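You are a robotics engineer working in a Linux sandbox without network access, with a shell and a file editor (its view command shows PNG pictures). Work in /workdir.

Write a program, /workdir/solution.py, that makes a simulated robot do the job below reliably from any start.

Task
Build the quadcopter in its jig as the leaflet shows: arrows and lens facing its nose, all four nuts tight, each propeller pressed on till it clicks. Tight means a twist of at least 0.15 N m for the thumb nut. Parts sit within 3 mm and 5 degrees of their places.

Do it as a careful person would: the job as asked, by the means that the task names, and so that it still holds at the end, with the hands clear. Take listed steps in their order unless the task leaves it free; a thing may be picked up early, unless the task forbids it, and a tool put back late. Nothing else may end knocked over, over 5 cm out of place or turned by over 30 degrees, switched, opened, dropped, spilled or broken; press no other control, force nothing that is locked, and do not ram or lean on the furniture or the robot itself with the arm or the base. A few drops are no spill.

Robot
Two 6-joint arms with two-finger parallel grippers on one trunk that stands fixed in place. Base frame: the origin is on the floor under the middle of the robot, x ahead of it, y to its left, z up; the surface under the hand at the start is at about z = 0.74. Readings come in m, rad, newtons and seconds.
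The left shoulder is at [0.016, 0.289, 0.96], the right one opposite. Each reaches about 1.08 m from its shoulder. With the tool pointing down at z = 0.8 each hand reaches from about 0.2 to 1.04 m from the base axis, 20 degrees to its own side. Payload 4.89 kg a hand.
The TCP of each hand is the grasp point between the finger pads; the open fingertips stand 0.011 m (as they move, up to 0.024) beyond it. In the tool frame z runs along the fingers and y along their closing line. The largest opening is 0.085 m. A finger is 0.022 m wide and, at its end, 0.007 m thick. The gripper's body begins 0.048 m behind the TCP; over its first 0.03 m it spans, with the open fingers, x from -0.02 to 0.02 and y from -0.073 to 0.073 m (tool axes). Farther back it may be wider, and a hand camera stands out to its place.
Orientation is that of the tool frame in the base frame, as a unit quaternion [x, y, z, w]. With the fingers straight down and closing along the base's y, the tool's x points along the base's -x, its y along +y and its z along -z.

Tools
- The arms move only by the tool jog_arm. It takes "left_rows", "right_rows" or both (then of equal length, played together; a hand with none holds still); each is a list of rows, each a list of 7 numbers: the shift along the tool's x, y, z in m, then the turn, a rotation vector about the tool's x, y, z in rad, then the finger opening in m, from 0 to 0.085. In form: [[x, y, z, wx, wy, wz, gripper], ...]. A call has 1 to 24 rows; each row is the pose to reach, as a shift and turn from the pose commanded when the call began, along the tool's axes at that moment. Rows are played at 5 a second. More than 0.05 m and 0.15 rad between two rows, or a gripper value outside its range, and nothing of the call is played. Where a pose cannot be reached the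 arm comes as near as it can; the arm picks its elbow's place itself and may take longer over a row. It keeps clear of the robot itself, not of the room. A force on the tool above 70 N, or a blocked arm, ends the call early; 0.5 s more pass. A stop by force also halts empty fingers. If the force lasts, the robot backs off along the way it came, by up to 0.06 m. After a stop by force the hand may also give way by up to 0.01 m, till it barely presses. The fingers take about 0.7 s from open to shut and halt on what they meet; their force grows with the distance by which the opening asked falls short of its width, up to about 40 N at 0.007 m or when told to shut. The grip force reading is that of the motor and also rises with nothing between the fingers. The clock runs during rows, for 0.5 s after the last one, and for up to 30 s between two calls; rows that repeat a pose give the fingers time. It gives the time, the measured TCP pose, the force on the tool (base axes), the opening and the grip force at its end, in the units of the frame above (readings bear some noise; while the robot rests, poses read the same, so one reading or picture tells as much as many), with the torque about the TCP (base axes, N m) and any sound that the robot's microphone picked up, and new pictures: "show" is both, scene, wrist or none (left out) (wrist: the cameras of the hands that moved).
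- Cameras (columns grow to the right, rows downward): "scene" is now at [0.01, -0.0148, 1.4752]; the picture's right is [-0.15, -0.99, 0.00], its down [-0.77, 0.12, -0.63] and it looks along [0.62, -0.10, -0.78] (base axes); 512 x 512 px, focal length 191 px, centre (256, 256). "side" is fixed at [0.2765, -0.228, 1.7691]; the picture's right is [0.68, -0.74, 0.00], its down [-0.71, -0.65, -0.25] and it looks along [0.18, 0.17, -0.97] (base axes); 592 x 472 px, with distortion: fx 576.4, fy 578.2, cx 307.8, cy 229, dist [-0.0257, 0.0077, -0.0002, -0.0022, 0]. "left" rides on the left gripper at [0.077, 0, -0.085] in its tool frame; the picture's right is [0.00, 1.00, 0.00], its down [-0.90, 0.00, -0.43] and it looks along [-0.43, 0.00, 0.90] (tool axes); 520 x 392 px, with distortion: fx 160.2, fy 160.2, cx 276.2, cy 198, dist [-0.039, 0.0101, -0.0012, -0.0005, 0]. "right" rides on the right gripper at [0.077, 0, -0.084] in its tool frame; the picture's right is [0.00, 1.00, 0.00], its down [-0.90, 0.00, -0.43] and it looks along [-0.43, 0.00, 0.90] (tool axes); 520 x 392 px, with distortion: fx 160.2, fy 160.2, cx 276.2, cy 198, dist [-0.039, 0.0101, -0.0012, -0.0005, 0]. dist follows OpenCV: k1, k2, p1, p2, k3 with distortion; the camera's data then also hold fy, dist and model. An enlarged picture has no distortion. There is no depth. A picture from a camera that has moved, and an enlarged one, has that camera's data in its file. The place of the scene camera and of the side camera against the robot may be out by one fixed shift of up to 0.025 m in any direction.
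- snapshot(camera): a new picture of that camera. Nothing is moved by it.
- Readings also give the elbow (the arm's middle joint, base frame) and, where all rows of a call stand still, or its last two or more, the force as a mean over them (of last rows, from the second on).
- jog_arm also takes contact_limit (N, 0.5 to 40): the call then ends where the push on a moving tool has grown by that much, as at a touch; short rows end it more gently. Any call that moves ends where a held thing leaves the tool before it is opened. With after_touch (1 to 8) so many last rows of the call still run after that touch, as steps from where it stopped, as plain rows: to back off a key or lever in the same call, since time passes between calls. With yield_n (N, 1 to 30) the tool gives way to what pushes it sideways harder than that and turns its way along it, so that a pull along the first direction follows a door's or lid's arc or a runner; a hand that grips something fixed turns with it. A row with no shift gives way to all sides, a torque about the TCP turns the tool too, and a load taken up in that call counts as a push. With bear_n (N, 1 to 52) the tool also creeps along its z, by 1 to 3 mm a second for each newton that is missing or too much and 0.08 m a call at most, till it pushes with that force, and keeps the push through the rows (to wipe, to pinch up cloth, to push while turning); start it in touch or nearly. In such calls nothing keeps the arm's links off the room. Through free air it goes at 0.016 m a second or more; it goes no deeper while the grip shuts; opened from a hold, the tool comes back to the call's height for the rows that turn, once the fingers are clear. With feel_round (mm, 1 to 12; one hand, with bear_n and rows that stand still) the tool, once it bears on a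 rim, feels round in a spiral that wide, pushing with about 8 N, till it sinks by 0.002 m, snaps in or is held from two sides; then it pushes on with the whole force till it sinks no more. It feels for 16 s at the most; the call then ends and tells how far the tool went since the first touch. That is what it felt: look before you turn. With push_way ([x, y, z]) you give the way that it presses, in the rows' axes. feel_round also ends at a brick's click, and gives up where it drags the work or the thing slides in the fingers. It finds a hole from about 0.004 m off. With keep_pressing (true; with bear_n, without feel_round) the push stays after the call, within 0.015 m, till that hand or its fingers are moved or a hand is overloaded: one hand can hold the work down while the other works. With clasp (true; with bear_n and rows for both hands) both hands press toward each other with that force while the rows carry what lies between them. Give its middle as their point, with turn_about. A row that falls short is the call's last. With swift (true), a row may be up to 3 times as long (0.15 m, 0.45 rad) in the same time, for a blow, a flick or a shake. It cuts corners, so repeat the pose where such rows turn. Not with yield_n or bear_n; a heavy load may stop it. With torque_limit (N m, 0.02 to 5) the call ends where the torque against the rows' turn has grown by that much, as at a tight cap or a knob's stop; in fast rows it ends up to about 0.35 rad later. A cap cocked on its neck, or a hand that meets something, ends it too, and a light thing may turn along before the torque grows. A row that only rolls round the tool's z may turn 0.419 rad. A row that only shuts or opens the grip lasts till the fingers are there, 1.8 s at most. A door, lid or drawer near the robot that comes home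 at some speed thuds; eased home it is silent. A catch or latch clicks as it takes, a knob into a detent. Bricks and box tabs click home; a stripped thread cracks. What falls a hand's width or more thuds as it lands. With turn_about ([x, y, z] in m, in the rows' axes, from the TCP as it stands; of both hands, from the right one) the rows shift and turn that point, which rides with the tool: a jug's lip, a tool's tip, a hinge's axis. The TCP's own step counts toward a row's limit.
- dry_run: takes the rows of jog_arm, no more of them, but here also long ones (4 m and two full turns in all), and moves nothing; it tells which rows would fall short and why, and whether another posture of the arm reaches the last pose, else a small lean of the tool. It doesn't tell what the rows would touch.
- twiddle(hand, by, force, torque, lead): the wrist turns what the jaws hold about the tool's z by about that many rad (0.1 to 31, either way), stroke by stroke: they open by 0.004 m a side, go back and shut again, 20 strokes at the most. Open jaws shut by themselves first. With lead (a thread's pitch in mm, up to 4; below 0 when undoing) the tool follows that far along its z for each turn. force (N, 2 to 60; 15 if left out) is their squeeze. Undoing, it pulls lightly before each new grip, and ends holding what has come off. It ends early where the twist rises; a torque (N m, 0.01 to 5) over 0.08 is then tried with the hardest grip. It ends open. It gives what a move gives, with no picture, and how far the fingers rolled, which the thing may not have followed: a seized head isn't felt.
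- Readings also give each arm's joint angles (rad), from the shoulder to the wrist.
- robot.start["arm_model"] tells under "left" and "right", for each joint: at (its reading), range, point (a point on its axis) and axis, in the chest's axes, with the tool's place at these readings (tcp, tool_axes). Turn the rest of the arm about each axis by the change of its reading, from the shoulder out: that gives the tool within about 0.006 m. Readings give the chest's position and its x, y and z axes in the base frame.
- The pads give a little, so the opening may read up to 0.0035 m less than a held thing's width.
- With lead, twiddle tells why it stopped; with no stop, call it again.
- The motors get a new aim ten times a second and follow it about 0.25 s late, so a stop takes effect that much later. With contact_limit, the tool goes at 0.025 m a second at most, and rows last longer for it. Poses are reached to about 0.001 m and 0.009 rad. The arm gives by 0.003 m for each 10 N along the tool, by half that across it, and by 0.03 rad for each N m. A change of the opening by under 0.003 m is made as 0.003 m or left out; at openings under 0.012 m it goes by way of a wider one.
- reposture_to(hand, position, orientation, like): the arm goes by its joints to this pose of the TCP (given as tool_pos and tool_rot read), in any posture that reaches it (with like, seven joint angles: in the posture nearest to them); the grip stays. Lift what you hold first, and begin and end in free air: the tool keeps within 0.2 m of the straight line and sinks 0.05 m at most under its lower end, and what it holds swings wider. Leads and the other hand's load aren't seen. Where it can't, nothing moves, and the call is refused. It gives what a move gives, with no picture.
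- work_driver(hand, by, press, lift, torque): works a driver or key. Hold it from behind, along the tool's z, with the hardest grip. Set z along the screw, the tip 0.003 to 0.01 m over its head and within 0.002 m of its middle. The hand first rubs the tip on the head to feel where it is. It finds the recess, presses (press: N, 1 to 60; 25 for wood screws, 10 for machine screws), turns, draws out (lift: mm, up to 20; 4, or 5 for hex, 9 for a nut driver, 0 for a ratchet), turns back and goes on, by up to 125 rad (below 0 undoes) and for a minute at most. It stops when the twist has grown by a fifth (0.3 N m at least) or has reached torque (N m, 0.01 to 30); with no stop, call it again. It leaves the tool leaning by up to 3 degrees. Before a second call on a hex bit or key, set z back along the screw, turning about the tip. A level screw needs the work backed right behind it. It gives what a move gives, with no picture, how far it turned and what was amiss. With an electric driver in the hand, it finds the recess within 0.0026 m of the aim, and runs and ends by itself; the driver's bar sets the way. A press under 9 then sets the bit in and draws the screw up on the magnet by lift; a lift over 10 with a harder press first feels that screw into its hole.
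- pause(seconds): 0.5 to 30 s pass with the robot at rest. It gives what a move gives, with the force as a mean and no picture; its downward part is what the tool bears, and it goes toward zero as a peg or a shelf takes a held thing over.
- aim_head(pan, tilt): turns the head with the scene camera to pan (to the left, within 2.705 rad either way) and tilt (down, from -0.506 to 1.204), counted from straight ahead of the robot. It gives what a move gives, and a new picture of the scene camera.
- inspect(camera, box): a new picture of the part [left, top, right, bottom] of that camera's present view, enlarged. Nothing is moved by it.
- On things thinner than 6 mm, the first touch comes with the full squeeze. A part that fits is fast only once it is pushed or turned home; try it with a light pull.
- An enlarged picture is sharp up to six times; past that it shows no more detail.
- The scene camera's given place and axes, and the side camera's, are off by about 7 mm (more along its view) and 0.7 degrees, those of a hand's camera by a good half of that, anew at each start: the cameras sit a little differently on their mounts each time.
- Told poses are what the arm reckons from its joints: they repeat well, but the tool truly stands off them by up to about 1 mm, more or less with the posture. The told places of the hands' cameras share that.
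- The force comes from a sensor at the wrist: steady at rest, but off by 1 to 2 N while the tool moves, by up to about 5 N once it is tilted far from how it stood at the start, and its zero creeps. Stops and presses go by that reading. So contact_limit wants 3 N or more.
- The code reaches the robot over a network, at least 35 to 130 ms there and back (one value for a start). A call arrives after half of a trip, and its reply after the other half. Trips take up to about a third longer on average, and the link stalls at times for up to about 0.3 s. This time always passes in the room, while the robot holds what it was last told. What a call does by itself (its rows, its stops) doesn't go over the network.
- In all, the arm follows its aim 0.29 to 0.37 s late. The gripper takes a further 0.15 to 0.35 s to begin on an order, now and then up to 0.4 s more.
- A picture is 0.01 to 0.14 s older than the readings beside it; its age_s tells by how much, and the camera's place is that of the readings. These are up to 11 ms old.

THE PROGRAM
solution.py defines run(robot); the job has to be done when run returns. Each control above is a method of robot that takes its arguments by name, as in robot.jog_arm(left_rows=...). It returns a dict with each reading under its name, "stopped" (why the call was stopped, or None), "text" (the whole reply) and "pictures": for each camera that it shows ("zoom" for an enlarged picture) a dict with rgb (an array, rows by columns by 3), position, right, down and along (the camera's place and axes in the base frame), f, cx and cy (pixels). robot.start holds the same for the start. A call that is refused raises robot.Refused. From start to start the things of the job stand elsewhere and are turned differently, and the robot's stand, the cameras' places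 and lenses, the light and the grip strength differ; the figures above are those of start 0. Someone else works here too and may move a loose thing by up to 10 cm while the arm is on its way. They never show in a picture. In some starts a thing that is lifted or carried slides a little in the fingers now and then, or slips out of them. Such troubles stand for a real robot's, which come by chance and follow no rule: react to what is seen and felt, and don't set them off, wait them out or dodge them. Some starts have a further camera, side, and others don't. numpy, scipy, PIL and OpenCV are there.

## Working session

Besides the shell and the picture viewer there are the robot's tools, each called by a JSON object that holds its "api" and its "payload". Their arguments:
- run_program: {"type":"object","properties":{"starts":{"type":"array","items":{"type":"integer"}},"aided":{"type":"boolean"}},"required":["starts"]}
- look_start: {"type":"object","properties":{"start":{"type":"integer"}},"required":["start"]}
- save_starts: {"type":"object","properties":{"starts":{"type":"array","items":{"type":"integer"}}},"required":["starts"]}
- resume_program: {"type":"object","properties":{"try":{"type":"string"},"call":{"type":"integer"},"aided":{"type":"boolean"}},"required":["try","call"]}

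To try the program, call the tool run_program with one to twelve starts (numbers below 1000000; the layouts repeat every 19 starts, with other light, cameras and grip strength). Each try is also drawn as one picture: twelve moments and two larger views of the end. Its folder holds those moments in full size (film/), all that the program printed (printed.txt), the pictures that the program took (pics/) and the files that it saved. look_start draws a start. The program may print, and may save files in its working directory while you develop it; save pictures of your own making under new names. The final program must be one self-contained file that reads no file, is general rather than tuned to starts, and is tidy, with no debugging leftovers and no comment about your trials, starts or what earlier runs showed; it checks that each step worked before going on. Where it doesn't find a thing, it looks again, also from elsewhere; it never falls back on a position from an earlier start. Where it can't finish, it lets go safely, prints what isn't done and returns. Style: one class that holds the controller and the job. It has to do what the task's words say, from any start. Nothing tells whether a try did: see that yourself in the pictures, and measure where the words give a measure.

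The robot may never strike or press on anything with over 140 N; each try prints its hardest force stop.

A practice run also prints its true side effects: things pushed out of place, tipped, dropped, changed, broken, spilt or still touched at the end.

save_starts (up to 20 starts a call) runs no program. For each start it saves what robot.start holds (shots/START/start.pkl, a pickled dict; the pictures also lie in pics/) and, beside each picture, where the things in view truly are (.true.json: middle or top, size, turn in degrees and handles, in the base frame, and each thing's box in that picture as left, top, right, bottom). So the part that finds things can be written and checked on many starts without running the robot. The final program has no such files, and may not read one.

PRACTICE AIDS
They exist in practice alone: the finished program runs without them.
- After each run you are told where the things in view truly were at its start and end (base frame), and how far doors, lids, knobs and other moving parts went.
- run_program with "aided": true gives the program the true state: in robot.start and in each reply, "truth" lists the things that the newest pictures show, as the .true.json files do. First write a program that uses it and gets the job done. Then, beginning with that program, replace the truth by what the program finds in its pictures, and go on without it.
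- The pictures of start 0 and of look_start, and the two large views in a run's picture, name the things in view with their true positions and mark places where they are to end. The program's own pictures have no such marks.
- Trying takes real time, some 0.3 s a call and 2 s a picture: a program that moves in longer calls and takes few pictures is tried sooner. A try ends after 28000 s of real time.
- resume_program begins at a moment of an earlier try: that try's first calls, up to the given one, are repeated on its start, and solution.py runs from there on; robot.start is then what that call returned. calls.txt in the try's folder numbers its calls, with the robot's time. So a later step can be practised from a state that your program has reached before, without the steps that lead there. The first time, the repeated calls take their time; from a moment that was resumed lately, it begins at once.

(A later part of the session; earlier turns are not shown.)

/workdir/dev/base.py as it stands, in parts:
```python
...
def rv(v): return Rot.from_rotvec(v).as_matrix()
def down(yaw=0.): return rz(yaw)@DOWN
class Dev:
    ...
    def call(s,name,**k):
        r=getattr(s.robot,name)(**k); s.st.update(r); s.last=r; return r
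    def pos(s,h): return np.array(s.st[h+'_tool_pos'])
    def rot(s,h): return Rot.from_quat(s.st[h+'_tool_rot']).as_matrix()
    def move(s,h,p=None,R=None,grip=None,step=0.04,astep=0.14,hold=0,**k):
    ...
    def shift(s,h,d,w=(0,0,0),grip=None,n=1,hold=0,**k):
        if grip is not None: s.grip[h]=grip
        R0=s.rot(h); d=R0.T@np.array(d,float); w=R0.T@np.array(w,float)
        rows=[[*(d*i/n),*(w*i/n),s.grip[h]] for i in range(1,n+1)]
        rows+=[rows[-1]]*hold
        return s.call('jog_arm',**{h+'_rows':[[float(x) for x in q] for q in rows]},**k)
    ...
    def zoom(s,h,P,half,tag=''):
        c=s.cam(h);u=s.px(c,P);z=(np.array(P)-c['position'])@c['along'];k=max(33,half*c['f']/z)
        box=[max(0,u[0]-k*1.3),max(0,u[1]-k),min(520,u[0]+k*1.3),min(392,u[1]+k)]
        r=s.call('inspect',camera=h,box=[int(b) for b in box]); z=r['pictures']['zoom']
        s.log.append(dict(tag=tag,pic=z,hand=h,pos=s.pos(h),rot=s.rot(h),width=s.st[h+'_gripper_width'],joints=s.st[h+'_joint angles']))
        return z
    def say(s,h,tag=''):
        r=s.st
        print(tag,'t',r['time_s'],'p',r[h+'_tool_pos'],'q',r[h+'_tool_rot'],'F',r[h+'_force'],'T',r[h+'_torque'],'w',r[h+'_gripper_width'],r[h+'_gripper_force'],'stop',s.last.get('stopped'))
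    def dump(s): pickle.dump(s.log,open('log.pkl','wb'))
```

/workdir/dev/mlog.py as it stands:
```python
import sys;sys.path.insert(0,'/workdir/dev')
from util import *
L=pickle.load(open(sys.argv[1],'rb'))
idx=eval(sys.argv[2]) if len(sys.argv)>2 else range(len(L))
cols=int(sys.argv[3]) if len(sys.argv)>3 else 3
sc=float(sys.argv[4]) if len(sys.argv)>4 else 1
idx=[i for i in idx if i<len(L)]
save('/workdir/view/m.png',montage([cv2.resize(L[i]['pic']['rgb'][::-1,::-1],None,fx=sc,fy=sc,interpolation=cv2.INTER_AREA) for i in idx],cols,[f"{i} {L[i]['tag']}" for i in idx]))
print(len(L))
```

View /workdir/view/m1.png

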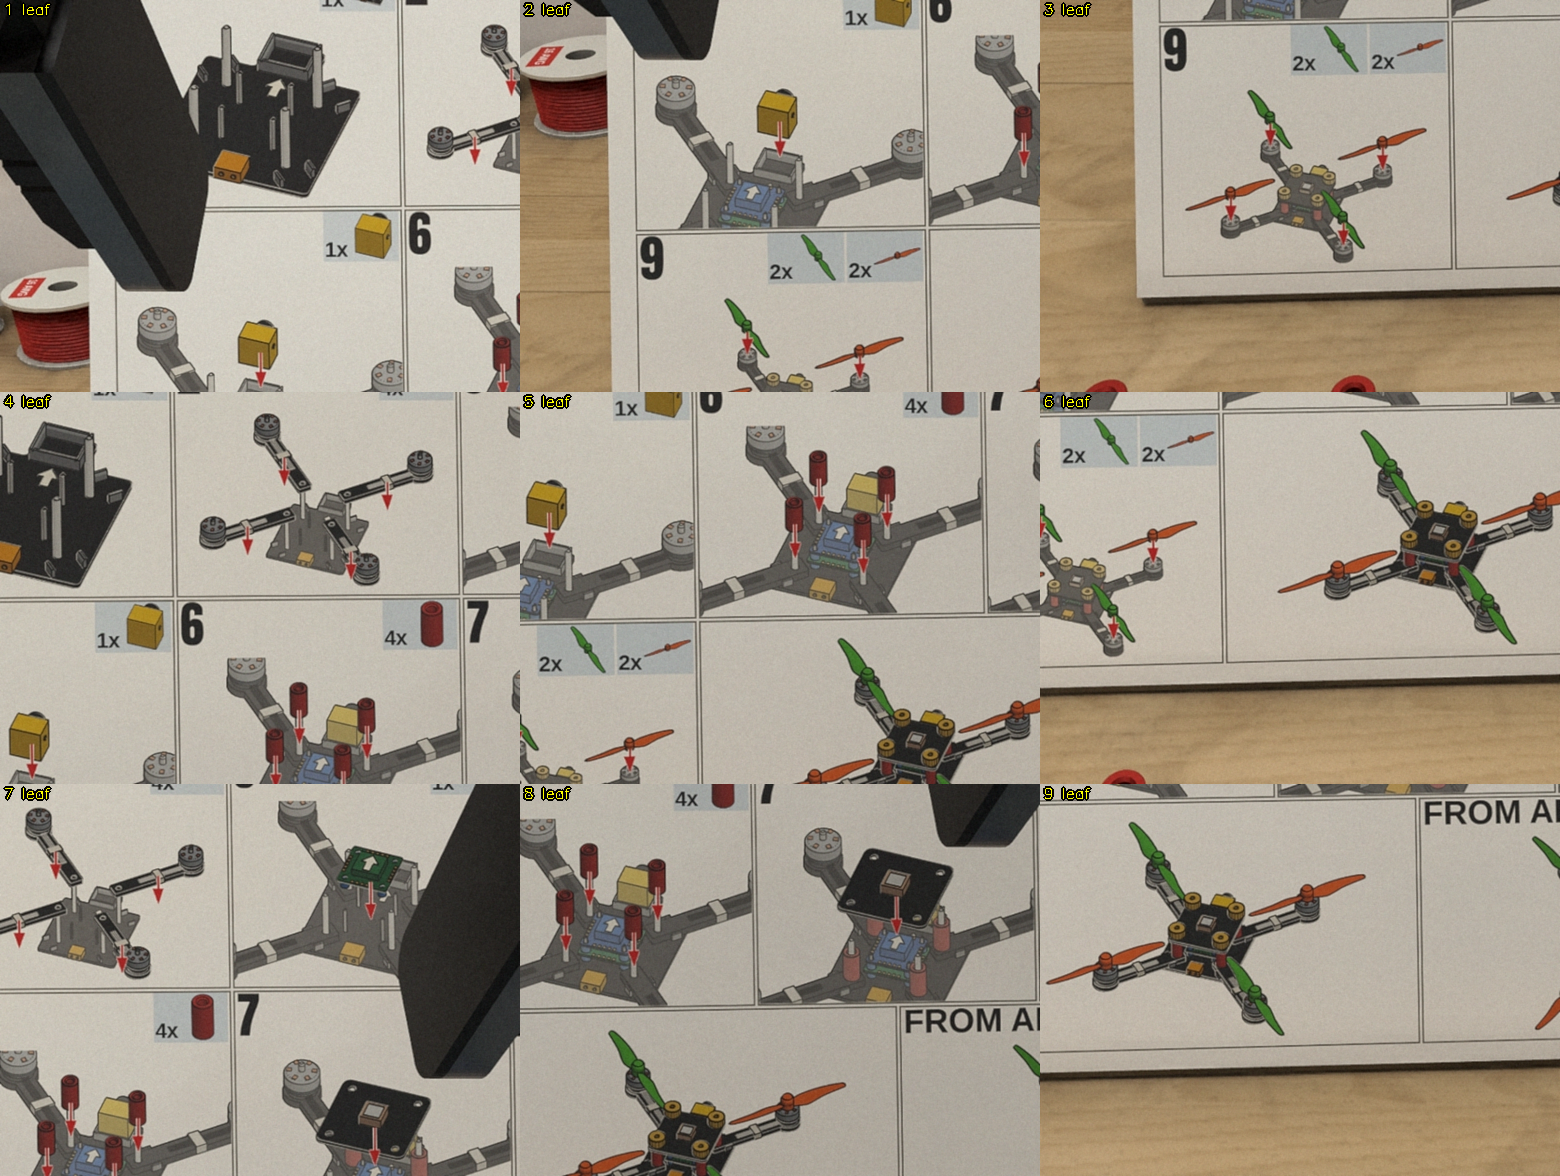

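View /workdir/view/m2.png

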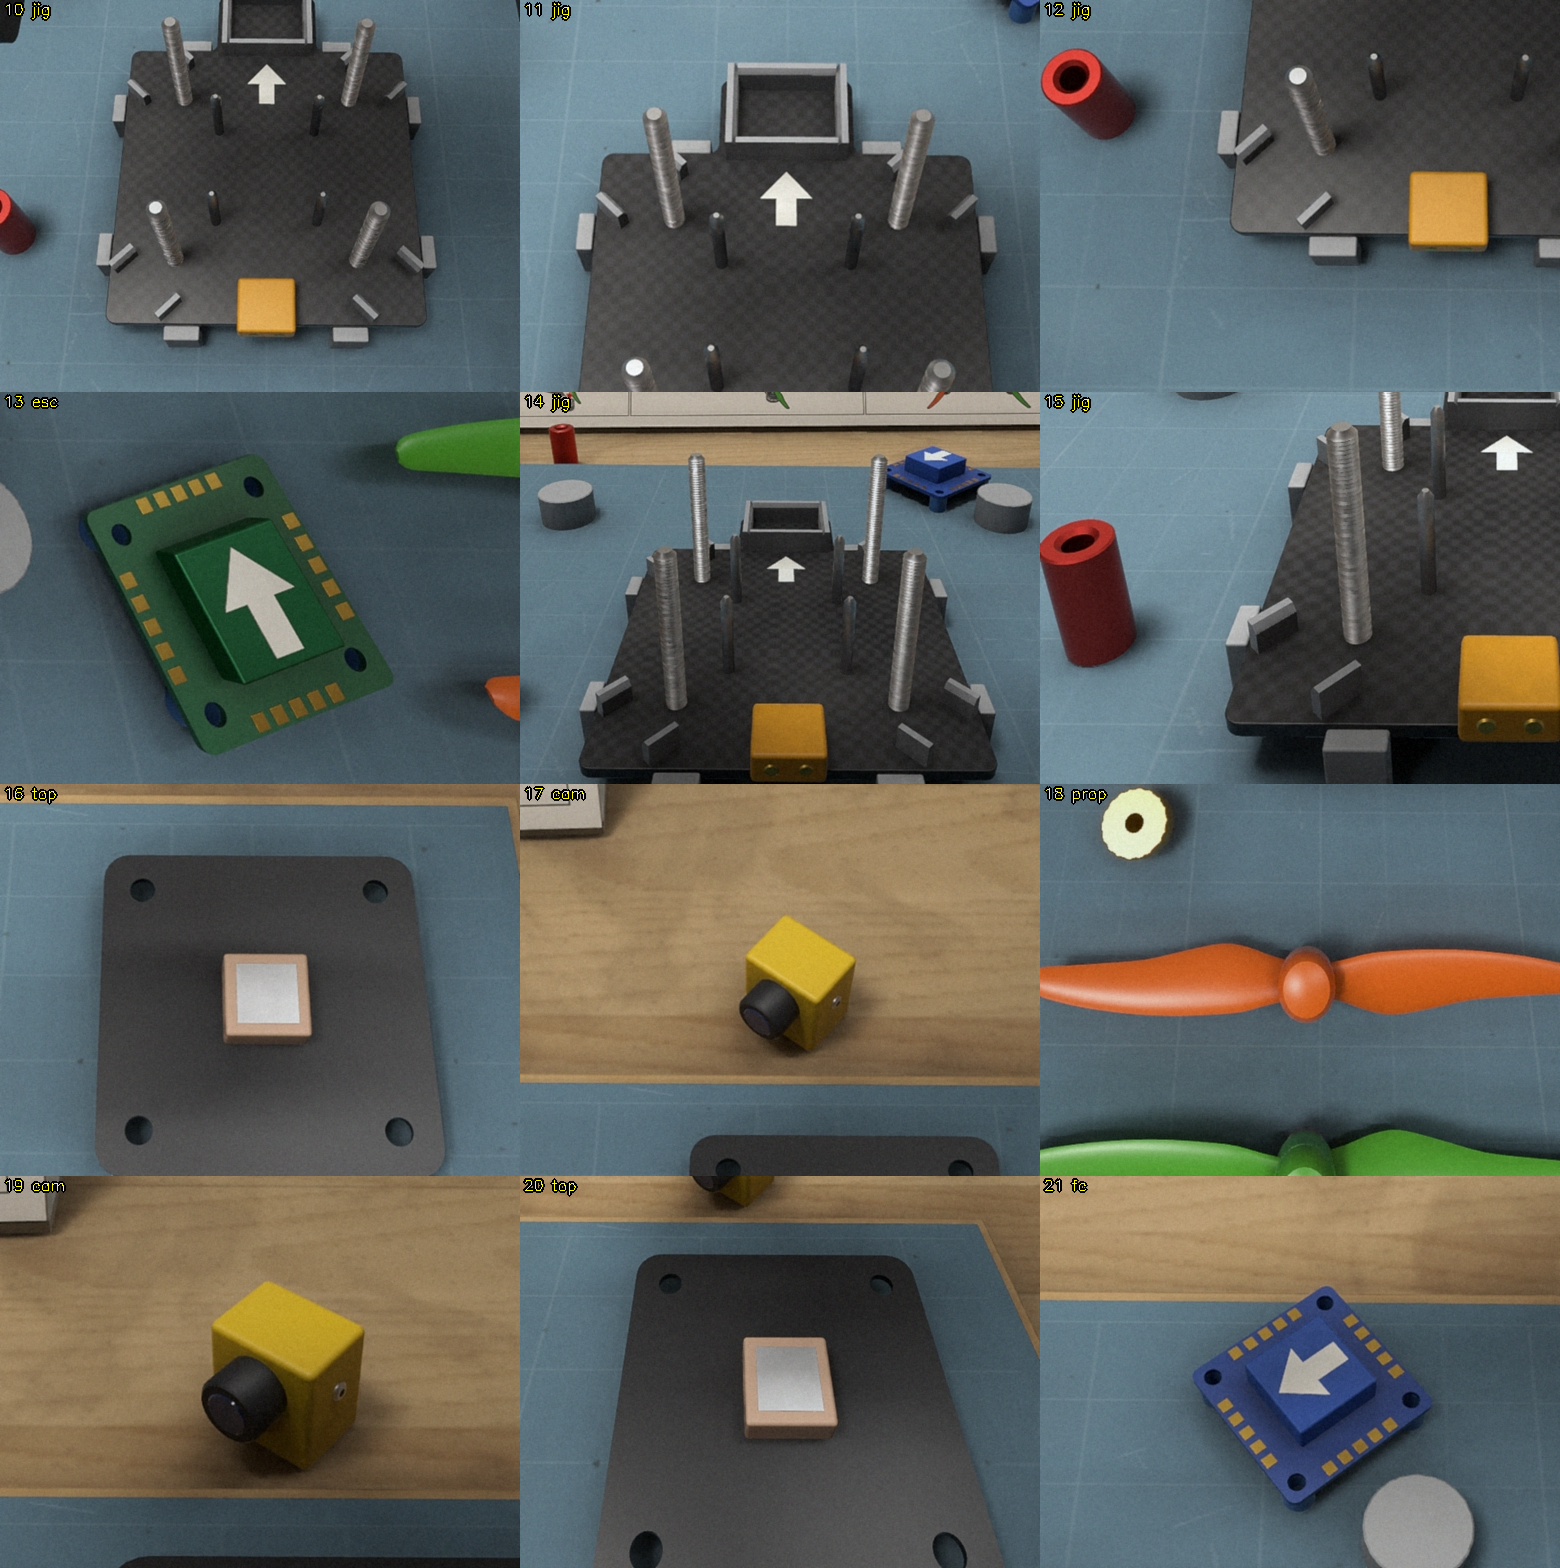

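View /workdir/view/m.png

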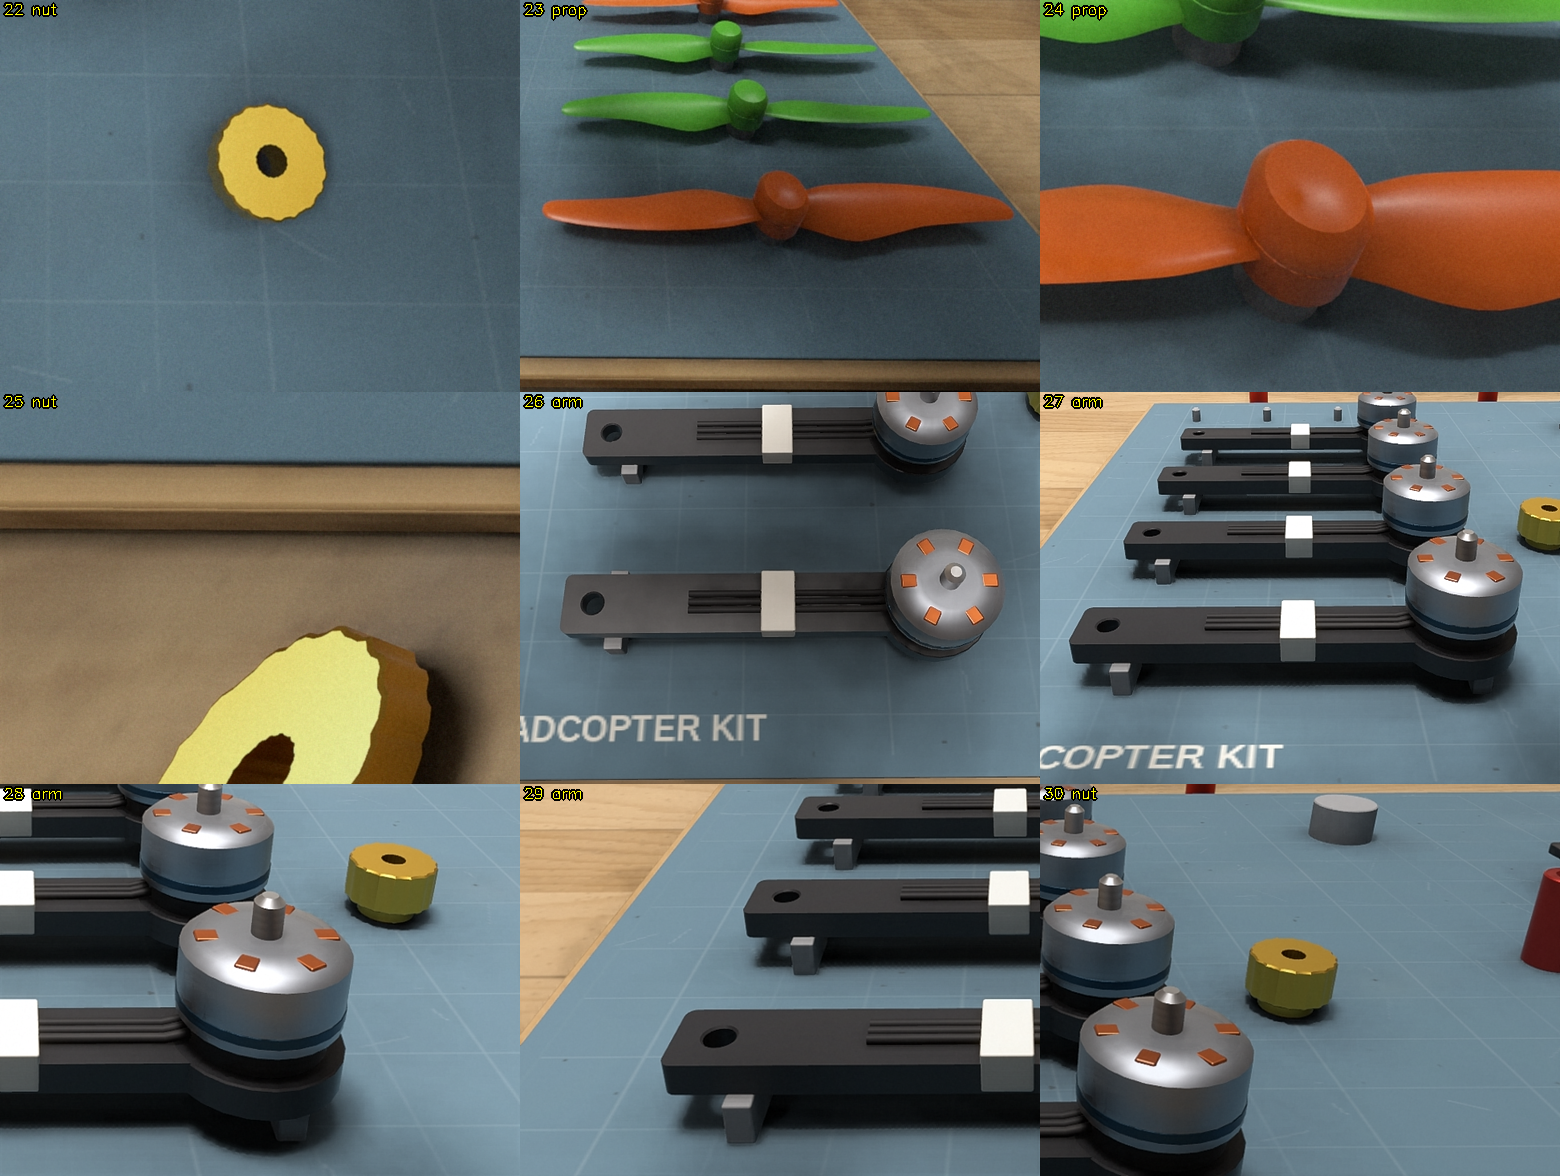

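```bash
cd /workdir
cat > dev/e2.py <<'EOF'
def run(robot):
    d=Dev(robot)
    J=np.array([0.5,-0.12,0.775])
    def around(h,P,tag,half,H=0.09,yaws=(0,1.57,-1.57,2.6),tilt=0.):
        for y in yaws:
            R=down(y)@rv([0,tilt,0])
            d.move(h,np.array(P)+R@[-0.02,0,-H],R)
            d.zoom(h,P,half,tag)
    d.move('left',[0.45,0.35,1.05],down(0))
    d.move('right',[0.5,-0.12,0.95],down(0))
    around('right',J,'jig',0.055,0.11,(0,-0.8,-1.57,-2.4))
    d.move('right',[0.5,-0.12,0.95],down(0))
    around('right',J,'jig',0.055,0.08,(0.8,1.57,2.4))
    around('right',J,'jig',0.055,0.08,(1.57,0,-1.57),tilt=-0.5)
    around('right',J,'jig',0.12,0.17,(0,))
    # servo
    d.move('right',[0.5,-0.12,0.86],down(0))
    out=[]
    for dx in [0,0,0.0002,0.0002,0.0002,0.0002,0.0002,-0.0002,-0.0002,-0.0002,-0.0002,-0.0002,0.001,-0.001,0.003,-0.003]:
        p=d.pos('right'); d.shift('right',[dx,0,0]); out.append((dx*1e3,*np.round((d.pos('right')-p)*1e3,1).tolist()))
    print(out)
    around('right',[0.407,-0.262,0.762],'esc',0.028,0.07,(-1.57,0,1.57,2.7))
    around('right',[0.336,-0.241,0.747],'nut',0.02,0.07,(1.57,0))
    d.move('right',[0.4,-0.37,0.9],down(0))
    around('right',[0.392,-0.376,0.77],'prop',0.07,0.08,(0,1.57))
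    around('right',[0.392,-0.376,0.77],'hub',0.02,0.06,(1.57,0,-1.57))
    around('right',[0.605,-0.4,0.767],'top',0.045,0.08,(-1.57,0,1.57))
    around('right',[0.688,-0.388,0.753],'cam',0.02,0.07,(1.57,0,-1.57))
    around('right',[0.688,-0.388,0.753],'cam',0.02,0.07,(-0.9,0,0.9),tilt=-0.6)
    d.move('right',[0.6,-0.3,0.9],down(0))
    around('right',[0.634,-0.19,0.762],'fc',0.028,0.07,(-1.3,0,1.3))
    around('right',[0.634,-0.19,0.762],'fc',0.028,0.07,(0,),tilt=-0.6)
    # fingers
    d.move('right',[0.62,-0.3,0.83],down(0))
    for w in (0.085,0.06,0.04,0.02,0.0):
        d.shift('right',[0,0,0],grip=w,hold=2)
        d.zoom('right',d.pos('right')+[0,0,-0.01],0.02+w/4,'fing%.0f'%(w*1e3))
    d.move('right',[0.62,-0.3,0.80],down(1.57))
    d.move('right',[0.63,-0.29,0.80],down(1.57))
    for w in (0.0,0.013,0.02,0.03,0.04,0.06,0.085):
        d.move('right',[0.62,-0.3,0.785],down(1.57),grip=w,hold=4)
        r=d.shift('right',[0,0,-0.025],n=12,contact_limit=4)
        d.say('right','touch%.0f'%(w*1e3))
    print(r['text'][:300], r.keys())
    d.move('right',[0.55,-0.3,0.95],down(0))
    d.move('right',[0.45,-0.45,1.0],down(0))
    d.move('left',[0.5,-0.12,0.95],down(0))
    around('left',J,'jig',0.055,0.11,(0,-0.8,-1.57))
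    around('left',J,'jig',0.055,0.08,(0,0.8,1.57))
    around('left',J,'jig',0.055,0.08,(0,-1.57),tilt=-0.5)
    around('left',[0.494,-0.04,0.766],'sleeve',0.02,0.07,(-1.57,0,1.57))
    around('left',[0.471,0.039,0.761],'nut',0.02,0.07,(1.57,0,-1.57))
    around('left',[0.471,0.039,0.761],'nut',0.02,0.07,(0,),tilt=-0.7)
    around('left',[0.402,0.131,0.778],'arm',0.055,0.07,(0,1.57,-1.57))
    around('left',[0.402,0.131,0.778],'arm',0.055,0.07,(0,),tilt=-0.7)
    d.dump()
EOF
cat dev/base.py dev/e2.py > solution.py
```

```text
(no output)
```

{"api": "run_program", "payload": {"starts": [0]}}

```text
start 0: the program ran to its end; ended at 223 s after 160 calls; force stops 0; side effects: none; picture: runs/004_start0/film.png
truly, at the start (base frame, m): motor arm middle [0.402, 0.131, 0.778], turned -90.0 degrees; spacer sleeve middle [0.494, -0.04, 0.766], turned 149.0 degrees; motor arm middle [0.454, 0.131, 0.778], turned -90.0 degrees; spacer sleeve middle [0.694, 0.16, 0.752], turned -63.0 degrees; motor arm middle [0.506, 0.131, 0.778], turned -90.0 degrees; spacer sleeve middle [0.685, 0.001, 0.752], turned -56.0 degrees; motor arm middle [0.558, 0.131, 0.778], turned -90.0 degrees; spacer sleeve middle [0.683, 0.072, 0.752], turned 150.0 degrees; speed controller middle [0.407, -0.262, 0.761], turned -73.0 degrees; flight controller middle [0.634, -0.19, 0.762], turned 38.0 degrees; flight camera middle [0.688, -0.388, 0.753], turned 52.0 degrees; top plate middle [0.605, -0.4, 0.767], turned -90.0 degrees; thumb nut middle [0.336, -0.241, 0.747], turned -122.0 degrees; push-on propeller middle [0.392, -0.376, 0.77], turned -90.0 degrees; thumb nut middle [0.471, 0.039, 0.761], turned -77.0 degrees; push-on propeller middle [0.432, -0.376, 0.77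], turned -90.0 degrees
truly, at the end (base frame, m): motor arm middle [0.402, 0.131, 0.778], turned -90.0 degrees; spacer sleeve middle [0.494, -0.04, 0.766], turned 149.0 degrees; motor arm middle [0.454, 0.131, 0.778], turned -90.0 degrees; spacer sleeve middle [0.694, 0.16, 0.752], turned -63.0 degrees; motor arm middle [0.506, 0.131, 0.778], turned -90.0 degrees; spacer sleeve middle [0.685, 0.001, 0.752], turned -56.0 degrees; motor arm middle [0.558, 0.131, 0.778], turned -90.0 degrees; spacer sleeve middle [0.683, 0.072, 0.752], turned 150.0 degrees; speed controller middle [0.407, -0.262, 0.761], turned -73.0 degrees; flight controller middle [0.634, -0.19, 0.762], turned 38.0 degrees; flight camera middle [0.688, -0.388, 0.753], turned 52.0 degrees; top plate middle [0.605, -0.4, 0.767], turned -90.0 degrees; thumb nut middle [0.336, -0.241, 0.747], turned -122.0 degrees; push-on propeller middle [0.392, -0.376, 0.77], turned -90.0 degrees; thumb nut middle [0.471, 0.039, 0.761], turned -77.0 degrees; push-on propeller middle [0.432, -0.376, 0.77], turned -90.0 degrees
06, 0.708, 0.0, 0.0] F [-0.3, -0.6, -0.3] T [0.08, -0.05, 0.01] w 0.0128 0.1 stop stopped in row 6 (right hand): the force on the tool changed by as much as was asked; the commanded pose now lies on the row's line, as far along as the tool got
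touch20 t 144.5 p [0.6198, -0.2992, 0.7777] q [-0.706, 0.708, 0.0, 0.0] F [-0.2, -0.5, -0.2] T [0.09, 0.0, 0.0] w 0.0198 0.0 stop stopped in row 6 (right hand): the force on the tool changed by as much as was asked; the commanded pose now lies on the row's line, as far along as the tool got
touch30 t 148.1 p [0.6195, -0.3003, 0.7772] q [-0.706, 0.708, 0.001, -0.001] F [0.0, -0.2, -0.5] T [0.03, -0.01, -0.01] w 0.0301 0.0 stop stopped in row 6 (right hand): the force on the tool changed by as much as was asked; the commanded pose now lies on the row's line, as far along as the tool got
touch40 t 151.8 p [0.6209, -0.3005, 0.776] q [0.71, -0.705, -0.001, 0.0] F [-0.1, -0.8, 0.4] T [0.11, -0.1, 0.02] w 0.04 0.0 stop stopped in row 7 (right hand): the force on the tool changed by as much as was asked; the commanded pose now lies on the row's line, as far along as the tool got
touch60 t 155.8 p [0.6199, -0.299, 0.7726] q [-0.707, 0.708, 0.001, 0.0] F [0.6, -0.5, 0.8] T [0.11, 0.06, 0.03] w 0.0602 0.1 stop stopped in row 8 (right hand): the force on the tool changed by as much as was asked; the commanded pose now lies on the row's line, as far along as the tool got
touch85 t 160.6 p [0.6196, -0.3001, 0.7646] q [-0.707, 0.708, -0.002, 0.002] F [0.5, -0.4, 0.6] T [0.08, 0.05, 0.01] w 0.0848 0.2 stop stopped in row 12 (right hand): the force on the tool changed by as much as was asked; the commanded pose now lies on the row's line, as far along as the tool got
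time_s: 160.6
left_tool_pos: [0.4499, 0.3504, 1.0499]
left_tool_rot: [0.0, 1.0, -0.001, 0.0]
left_force: [-0.3, -0.7, -0.2]
left_torque: [0.08, -0.07, 0.01]
left_gripper_width: 0.0851
left_gripper_force: 0.1
left_joint angles: [-0.169, -0.265, 0.0, 2.037, 1.772, 1.569, -0.169]
left_elbow: [-0.0491,  dict_keys(['stopped', 'text', 'time_s', 'left_tool_pos', 'left_tool_rot', 'left_force', 'left_torque', 'left_gripper_width', 'left_gripper_force', 'left_joint angles', 'left_elbow', 'right_tool_pos', 'right_tool_rot', 'right_force', 'right_torque', 'right_gripper_width', 'right_gripper_force', 'right_joint angles', 'right_elbow', "right joints allow a turn about the tool's z of", 'chest position', 'chest axes', 'head pan, tilt', 'stopped in row 12 (right hand)', 'pictures'])
```

```bash
cd /workdir; head -c 900 runs/004_start0/printed.txt; echo; python3 - <<'EOF'
import pickle
L=pickle.load(open('runs/004_start0/log.pkl','rb'))
print([(i,l['tag']) for i,l in enumerate(L) if i==0 or L[i-1]['tag']!=l['tag']])
EOF
python3 dev/mlog.py runs/004_start0/log.pkl 'list(range(0,11))+[15,16,19,20,21,28,29,30,31,32,33,34,35]' 6 0.5; cp view/m.png view/m1.png; python3 dev/mlog.py runs/004_start0/log.pkl 'list(range(36,41))+list(range(49,61))' 6 0.5
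```

```text
[(0.0, -0.3, 0.2, -0.3), (0.0, 0.0, -0.1, 0.0), (0.2, 0.0, 0.0, 0.0), (0.2, 1.4, 0.0, -0.1), (0.2, 0.0, 0.0, 0.1), (0.2, 0.0, 0.0, 0.0), (0.2, 0.0, 0.0, 0.0), (-0.2, 0.0, 0.0, 0.0), (-0.2, 0.0, 0.0, 0.0), (-0.2, 0.0, 0.0, 0.0), (-0.2, 0.0, 0.0, 0.0), (-0.2, -1.1, 0.2, 0.1), (1.0, 1.0, -0.5, -0.2), (-1.0, -1.0, 0.4, 0.3), (3.0, 3.1, -0.6, -0.3), (-3.0, -2.9, 0.5, 0.6)]
touch0 t 137.6 p [0.6206, -0.3005, 0.7772] q [-0.706, 0.708, 0.0, 0.0] F [0.0, -0.8, 0.8] T [0.14, 0.0, 0.01] w 0.0 30.1 stop stopped in row 6 (right hand): the force on the tool changed by as much as was asked; the commanded pose now lies on the row's line, as far along as the tool got
touch13 t 141.1 p [0.6201, -0.3004, 0.7778] q [-0.706, 0.708, 0.0, 0.0] F [-0.3, -0.6, -0.3] T [0.08, -0.05, 0.01] w 0.0128 0.1 stop stopped in row 6 (right hand): the force on the tool changed by as much as was asked; the commanded pose now
[(0, 'jig'), (11, 'esc'), (15, 'nut'), (17, 'prop'), (19, 'hub'), (22, 'top'), (25, 'cam'), (31, 'fc'), (35, 'fing85'), (36, 'fing60'), (37, 'fing40'), (38, 'fing20'), (39, 'fing0'), (40, 'jig'), (48, 'sleeve'), (51, 'nut'), (55, 'arm')]
59
59
```

View /workdir/view/m1.png

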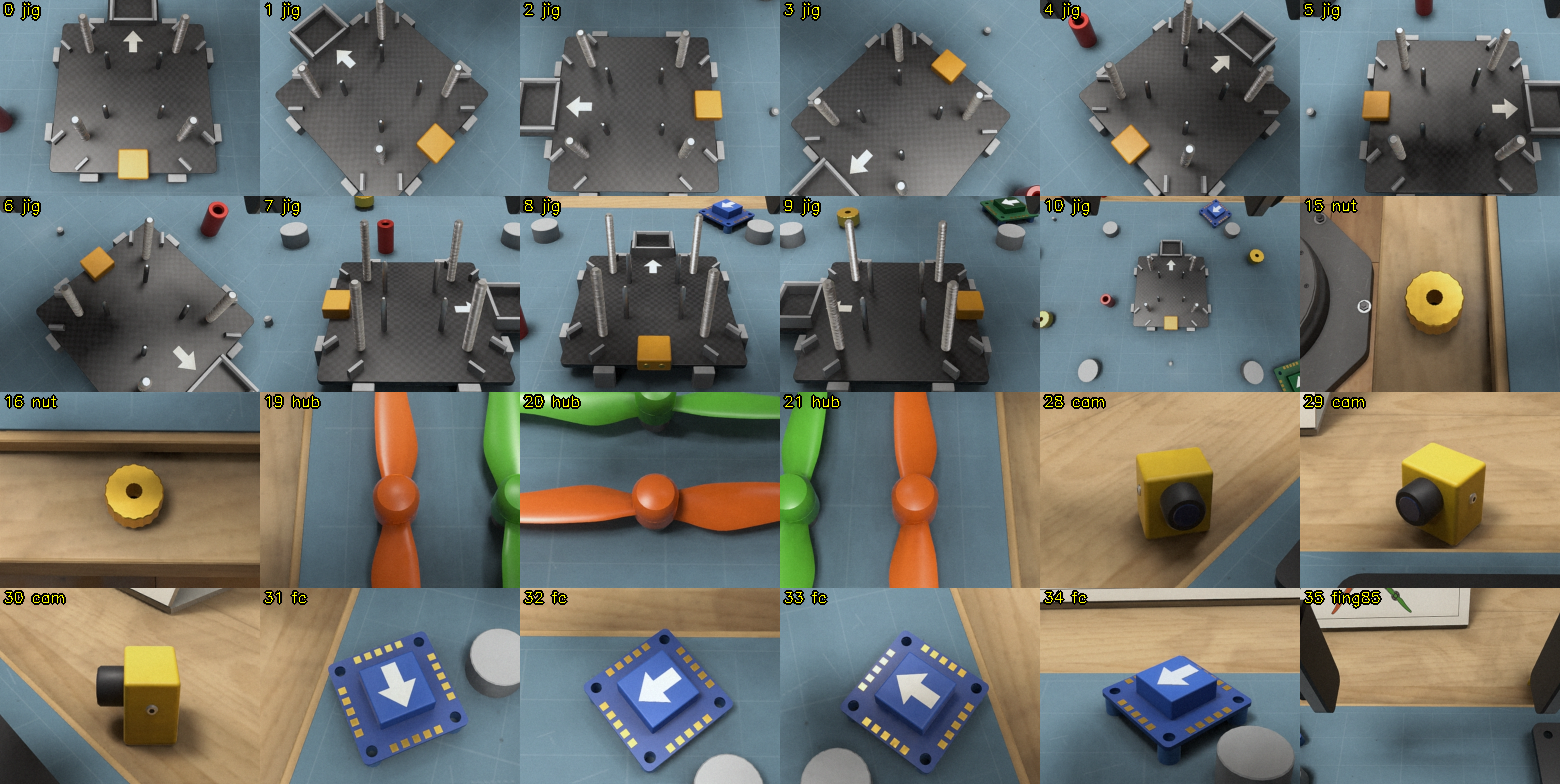

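View /workdir/view/m.png

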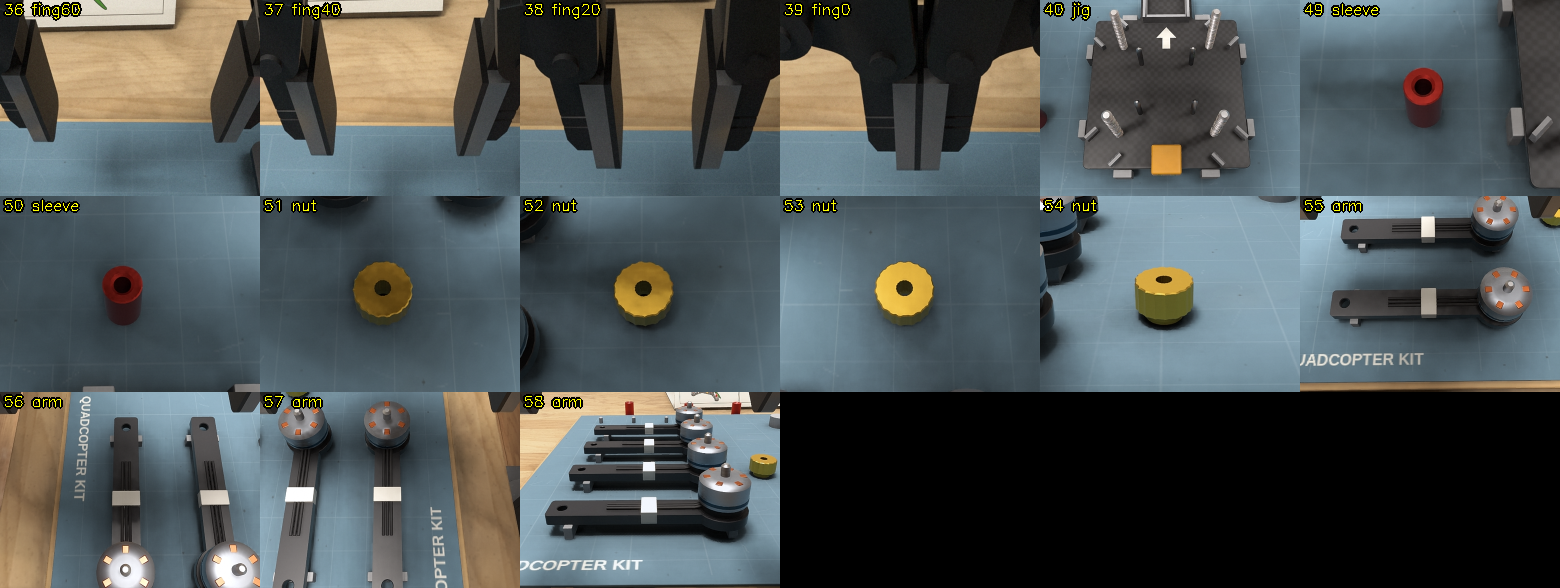

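```bash
cd /workdir && cat > dev/e3.py <<'EOF'
def run(robot):
    d=Dev(robot)
    h='right'
    cp,cR=d.pos(h),d.rot(h)
    rec=[]
    def go(p,R,tag,n=None,hold=0,**k):
        nonlocal cp,cR
        dd=cR.T@(np.array(p)-cp); w=Rot.from_matrix(cR.T@R).as_rotvec()
        n=n or int(max(1,np.ceil(np.linalg.norm(dd)/0.04),np.ceil(np.linalg.norm(w)/0.14)))
        rows=[[float(x) for x in [*(dd*i/n),*(w*i/n),0.085]] for i in range(1,n+1)]
        d.call('jog_arm',right_rows=rows+[rows[-1]]*hold,**k)
        cp,cR=np.array(p,float),R
        rec.append((tag,cp.copy(),d.pos(h),Rot.from_matrix(d.rot(h)@cR.T).as_rotvec(),d.st['time_s'],d.st['right_joint angles']))
    P=np.array([0.5,-0.12,0.87]);R=down(0.8)
    go(P,R,'a')
    for ax in range(3):
        for i in list(range(1,12))+list(range(10,-1,-1)):
            q=P.copy();q[ax]+=i*0.0003; go(q,R,'s%d'%ax)
    rng=np.random.default_rng(0)
    for i in range(15):
        go(P+rng.uniform(-.004,.004,3),R,'r')
    for i in range(10):
        go(P+rng.uniform(-.004,.004,3),R,'rh',hold=5)
    for i in range(8):
        q=P+[0.0002*i,-0.0001*i,0]
        go(q+[0,0,0.006],R,'up'); go(q,R,'dn'); go(q-[0,0,0.002],R,'dn2'); go(q-[0,0,0.004],R,'dn3',contact_limit=5)
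    for i in range(12):
        go(P,down(0.8+0.002*i),'yaw')
    for i in range(4):
        go(P+[0,0,-0.003*i],R,'yield',yield_n=2)
    pickle.dump(rec,open('rec.pkl','wb'))
EOF
cat dev/base.py dev/e3.py > solution.py
```

```text
(no output)
```

{"api": "run_program", "payload": {"starts": [0,1]}}

```text
start 0: the program ran to its end; ended at 140 s after 140 calls; force stops 0; side effects: none; picture: runs/005_start0/film.png
truly, at the start (base frame, m): motor arm middle [0.402, 0.131, 0.778], turned -90.0 degrees; spacer sleeve middle [0.494, -0.04, 0.766], turned 149.0 degrees; motor arm middle [0.454, 0.131, 0.778], turned -90.0 degrees; spacer sleeve middle [0.694, 0.16, 0.752], turned -63.0 degrees; motor arm middle [0.506, 0.131, 0.778], turned -90.0 degrees; spacer sleeve middle [0.685, 0.001, 0.752], turned -56.0 degrees; motor arm middle [0.558, 0.131, 0.778], turned -90.0 degrees; spacer sleeve middle [0.683, 0.072, 0.752], turned 150.0 degrees; speed controller middle [0.407, -0.262, 0.761], turned -73.0 degrees; flight controller middle [0.634, -0.19, 0.762], turned 38.0 degrees; flight camera middle [0.688, -0.388, 0.753], turned 52.0 degrees; top plate middle [0.605, -0.4, 0.767], turned -90.0 degrees; thumb nut middle [0.336, -0.241, 0.747], turned -122.0 degrees; push-on propeller middle [0.392, -0.376, 0.77], turned -90.0 degrees; thumb nut middle [0.471, 0.039, 0.761], turned -77.0 degrees; push-on propeller middle [0.432, -0.376, 0.77], turned -90.0 degrees
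truly, at the end (base frame, m): motor arm middle [0.402, 0.131, 0.778], turned -90.0 degrees; spacer sleeve middle [0.494, -0.04, 0.766], turned 149.0 degrees; motor arm middle [0.454, 0.131, 0.778], turned -90.0 degrees; spacer sleeve middle [0.694, 0.16, 0.752], turned -63.0 degrees; motor arm middle [0.506, 0.131, 0.778], turned -90.0 degrees; spacer sleeve middle [0.685, 0.001, 0.752], turned -56.0 degrees; motor arm middle [0.558, 0.131, 0.778], turned -90.0 degrees; spacer sleeve middle [0.683, 0.072, 0.752], turned 150.0 degrees; speed controller middle [0.407, -0.262, 0.761], turned -73.0 degrees; flight controller middle [0.634, -0.19, 0.762], turned 38.0 degrees; flight camera middle [0.688, -0.388, 0.753], turned 52.0 degrees; top plate middle [0.605, -0.4, 0.767], turned -90.0 degrees; thumb nut middle [0.336, -0.241, 0.747], turned -122.0 degrees; push-on propeller middle [0.392, -0.376, 0.77], turned -90.0 degrees; thumb nut middle [0.471, 0.039, 0.761], turned -77.0 degrees; push-on propeller middle [0.432, -0.376, 0.77], turned -90.0 degrees

start 1: the program ran to its end; ended at 144 s after 140 calls; force stops 0; side effects: none; picture: runs/005_start1/film.png
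truly, at the start (base frame, m): motor arm middle [0.352, 0.231, 0.778], turned -90.0 degrees; spacer sleeve middle [0.292, 0.239, 0.752], turned 44.0 degrees; motor arm middle [0.404, 0.231, 0.778], turned -90.0 degrees; spacer sleeve middle [0.59, 0.144, 0.766], turned -21.0 degrees; motor arm middle [0.456, 0.231, 0.778], turned -90.0 degrees; spacer sleeve middle [0.553, -0.012, 0.766], turned -45.0 degrees; motor arm middle [0.508, 0.231, 0.778], turned -90.0 degrees; spacer sleeve middle [0.605, -0.141, 0.766], turned -69.0 degrees; speed controller middle [0.531, -0.395, 0.754], turned -138.0 degrees; flight controller middle [0.607, -0.074, 0.762], turned -77.0 degrees; flight camera middle [0.672, 0.056, 0.753], turned -58.0 degrees; top plate middle [0.555, -0.3, 0.767], turned -90.0 degrees; thumb nut middle [0.29, -0.279, 0.75], turned -89.0 degrees; push-on propeller middle [0.342, -0.276, 0.77], turned -90.0 degrees; thumb nut middle [0.379, 0.031, 0.761], turned 135.0 degrees; push-on propeller middle [0.382, -0.276, 0.77], turned -90.0 degrees
truly, at the end (base frame, m): motor arm middle [0.352, 0.231, 0.778], turned -90.0 degrees; spacer sleeve middle [0.292, 0.239, 0.752], turned 44.0 degrees; motor arm middle [0.404, 0.231, 0.778], turned -90.0 degrees; spacer sleeve middle [0.59, 0.144, 0.766], turned -21.0 degrees; motor arm middle [0.456, 0.231, 0.778], turned -90.0 degrees; spacer sleeve middle [0.553, -0.012, 0.766], turned -45.0 degrees; motor arm middle [0.508, 0.231, 0.778], turned -90.0 degrees; spacer sleeve middle [0.605, -0.141, 0.766], turned -69.0 degrees; speed controller middle [0.531, -0.395, 0.754], turned -138.0 degrees; flight controller middle [0.607, -0.074, 0.762], turned -77.0 degrees; flight camera middle [0.672, 0.056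, 0.753], turned -58.0 degrees; top plate middle [0.555, -0.3, 0.767], turned -90.0 degrees; thumb nut middle [0.29, -0.279, 0.75], turned -89.0 degrees; push-on propeller middle [0.342, -0.276, 0.77], turned -90.0 degrees; thumb nut middle [0.379, 0.031, 0.761], turned 135.0 degrees; push-on propeller middle [0.382, -0.276, 0.77], turned -90.0 degrees
```

```bash
cd /workdir; python3 - <<'EOF'
import pickle,numpy as np,glob,itertools
np.set_printoptions(linewidth=200,precision=1,suppress=True)
for f in sorted(glob.glob('runs/*/rec.pkl'))[:1]:
    R=pickle.load(open(f,'rb'))
    print(f)
    P=np.array([0.5,-0.12,0.87])
    for tag in dict.fromkeys(r[0] for r in R):
        rs=[r for r in R if r[0]==tag]
        print(tag)
        if tag[0]=='s':
            print(np.array([(r[2]-P)*1e3 for r in rs]).T)
        else:
            print(np.array([(r[2]-r[1])*1e3 for r in rs]).T)
        if tag in('r','yaw','dn'): print('rot',np.array([r[3]*1e3 for r in rs]).T)
EOF
```

```text
runs/005_start0/rec.pkl
a
[[ 0. ]
 [ 0.8]
 [-0.6]]
s0
[[ 0.4  1.5  1.4  1.4  2.3  2.2  2.2  2.2  3.3  3.2  3.2  3.2  3.2  3.2  2.2  2.3  2.3  1.4  1.5  1.4  1.4  0.3]
 [ 0.2 -0.2 -0.1 -0.1 -0.1 -0.1 -0.1 -0.1 -0.4 -0.3 -0.4 -0.3 -0.4 -0.3 -0.3 -0.3 -0.3  0.1  0.1  0.1  0.1  0. ]
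 [-0.3 -0.3 -0.3 -0.3 -0.1 -0.2 -0.2 -0.2 -0.4 -0.4 -0.4 -0.4 -0.4 -0.4 -0.3 -0.3 -0.3 -0.4 -0.3 -0.3 -0.3 -0.3]]
s1
[[ 0.3  0.3  0.6  0.6  0.6  0.6  0.6  0.6  0.6  0.6  0.7  0.7  0.5  0.5  0.5  0.5  0.2  0.2  0.2  0.4  0.4  0.4]
 [ 0.   0.   1.1  1.   1.   1.   2.3  2.2  2.2  2.2  3.1  3.   2.2  2.2  2.2  2.2  1.1  1.2  1.2  0.3  0.3  0.3]
 [-0.3 -0.3 -0.2 -0.2 -0.2 -0.2 -0.3 -0.3 -0.3 -0.3 -0.2 -0.2 -0.3 -0.2 -0.2 -0.2 -0.2 -0.1 -0.1 -0.3 -0.2 -0.2]]
s2
[[ 0.4  0.4  0.4  0.4  0.4  0.3  0.3  0.3  0.1  0.1  0.1  0.2  0.2  0.2  0.1  0.1  0.2  0.   0.1  0.   0.1  0.1]
 [ 0.3  0.3  0.2  0.2  0.2  0.1  0.1  0.1  0.5  0.5  0.5  0.5  0.5  0.5  0.1  0.1  0.1  0.1  0.1  0.1  0.2  0.2]
 [-0.2 -0.2  0.6  0.5  0.6  1.9  1.8  1.8  2.6  2.5  2.5  2.5  2.5  2.5  1.5  1.5  1.5  0.7  0.7  0.7 -0.4 -0.4]]
r
[[ 1.   0.1  0.6  0.3  0.9  0.9  0.4  0.9  0.8  0.6  0.5  0.5  0.6 -0.1  1. ]
 [-0.5 -0.3 -0.4 -0.1 -0.4  0.4  0.5 -0.1 -0.7  0.1  0.2  0.2 -0.3  0.3 -0.4]
 [-0.9 -0.3 -0.2 -0.  -0.8 -0.4 -0.3 -0.4  0.1 -0.1 -0.6 -0.1 -0.8 -0.2 -0.5]]
rot [[-0.8 -0.8 -0.8 -0.8 -0.8 -0.8 -0.8 -0.8 -0.8 -0.8 -0.8 -0.8 -0.8 -0.8 -0.8]
 [ 1.8  1.8  1.8  1.8  1.8  1.8  1.8  1.8  1.8  1.8  1.8  1.8  1.8  1.8  1.8]
 [ 1.1  1.1  1.1  1.1  1.1  1.1  1.1  1.1  1.1  1.1  1.1  1.1  1.1  1.1  1.1]]
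rh
[[ 0.5  1.   0.9  0.3  0.7  0.8  0.6  1.2  0.5  0.4]
 [ 0.2 -0.6  0.3 -0.  -0.1 -0.5 -0.3  0.4  0.1 -0. ]
 [-0.3 -0.6 -0.1 -0.3 -0.3 -0.4 -0.1 -0.9 -0.1 -0.8]]
up
[[ 0.7  0.4  1.1  0.5  0.6  1.   0.8  0.4]
 [ 0.1  0.3  0.2  0.3  0.5  0.1  0.3  0.3]
 [-0.6 -0.2 -0.9 -0.5  0.  -0.8 -0.2 -0.1]]
dn
[[ 0.6  0.4  0.9  0.8  0.5  1.   0.8  0.5]
 [ 0.2  0.4  0.2  0.3  0.4  0.2  0.2  0.5]
 [-0.2  0.   0.  -0.3 -0.5 -0.4 -0.6 -0.6]]
rot [[-0.8 -0.8 -0.8 -0.8 -0.8 -0.8 -0.8 -0.8]
 [ 1.8  1.8  1.8  1.8  1.8  1.8  1.8  1.8]
 [ 1.1  1.1  1.1  1.1  1.1  1.1  1.1  1.1]]
dn2
[[ 0.6  0.3  1.1  0.7  0.4  0.9  0.5  0.2]
 [ 0.2  0.4  0.3  0.4  0.4  0.1  0.3  0.2]
 [ 0.  -0.1  0.1 -0.7 -0.3 -0.7 -0.3 -0.3]]
dn3
[[ 0.6  0.2  1.1  0.5  0.3  1.   0.5  0.4]
 [ 0.3  0.2  0.1  0.3  0.5  0.1  0.2  0.3]
 [-0.1 -0.1  0.  -0.7 -0.4 -0.5 -0.7 -0.7]]
yaw
[[ 0.8  0.7  0.7  0.7  0.7  0.7  0.7  0.7  0.7  0.7  0.7  0.7]
 [-0.1 -0.2 -0.2 -0.2 -0.2 -0.2 -0.2 -0.2 -0.2 -0.2 -0.2 -0.2]
 [-0.4 -0.4 -0.4 -0.4 -0.4 -0.4 -0.4 -0.4 -0.4 -0.4 -0.4 -0.4]]
rot [[-0.8 -0.8 -0.8 -0.8 -0.8 -0.8 -0.8 -0.8 -0.8 -0.8 -0.8 -0.8]
 [ 1.8  1.8  1.8  1.8  1.8  1.8  1.8  1.8  1.8  1.8  1.8  1.8]
 [ 1.1 -0.9 -2.9 -4.9  2.   0.  -2.  -4.  -6.   1.  -1.  -3. ]]
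yield
[[ 0.7  0.8  0.5  0.9]
 [-0.2 -0.3 -0.1 -0.1]
 [-0.4 -0.9  0.1 -0.1]]
```

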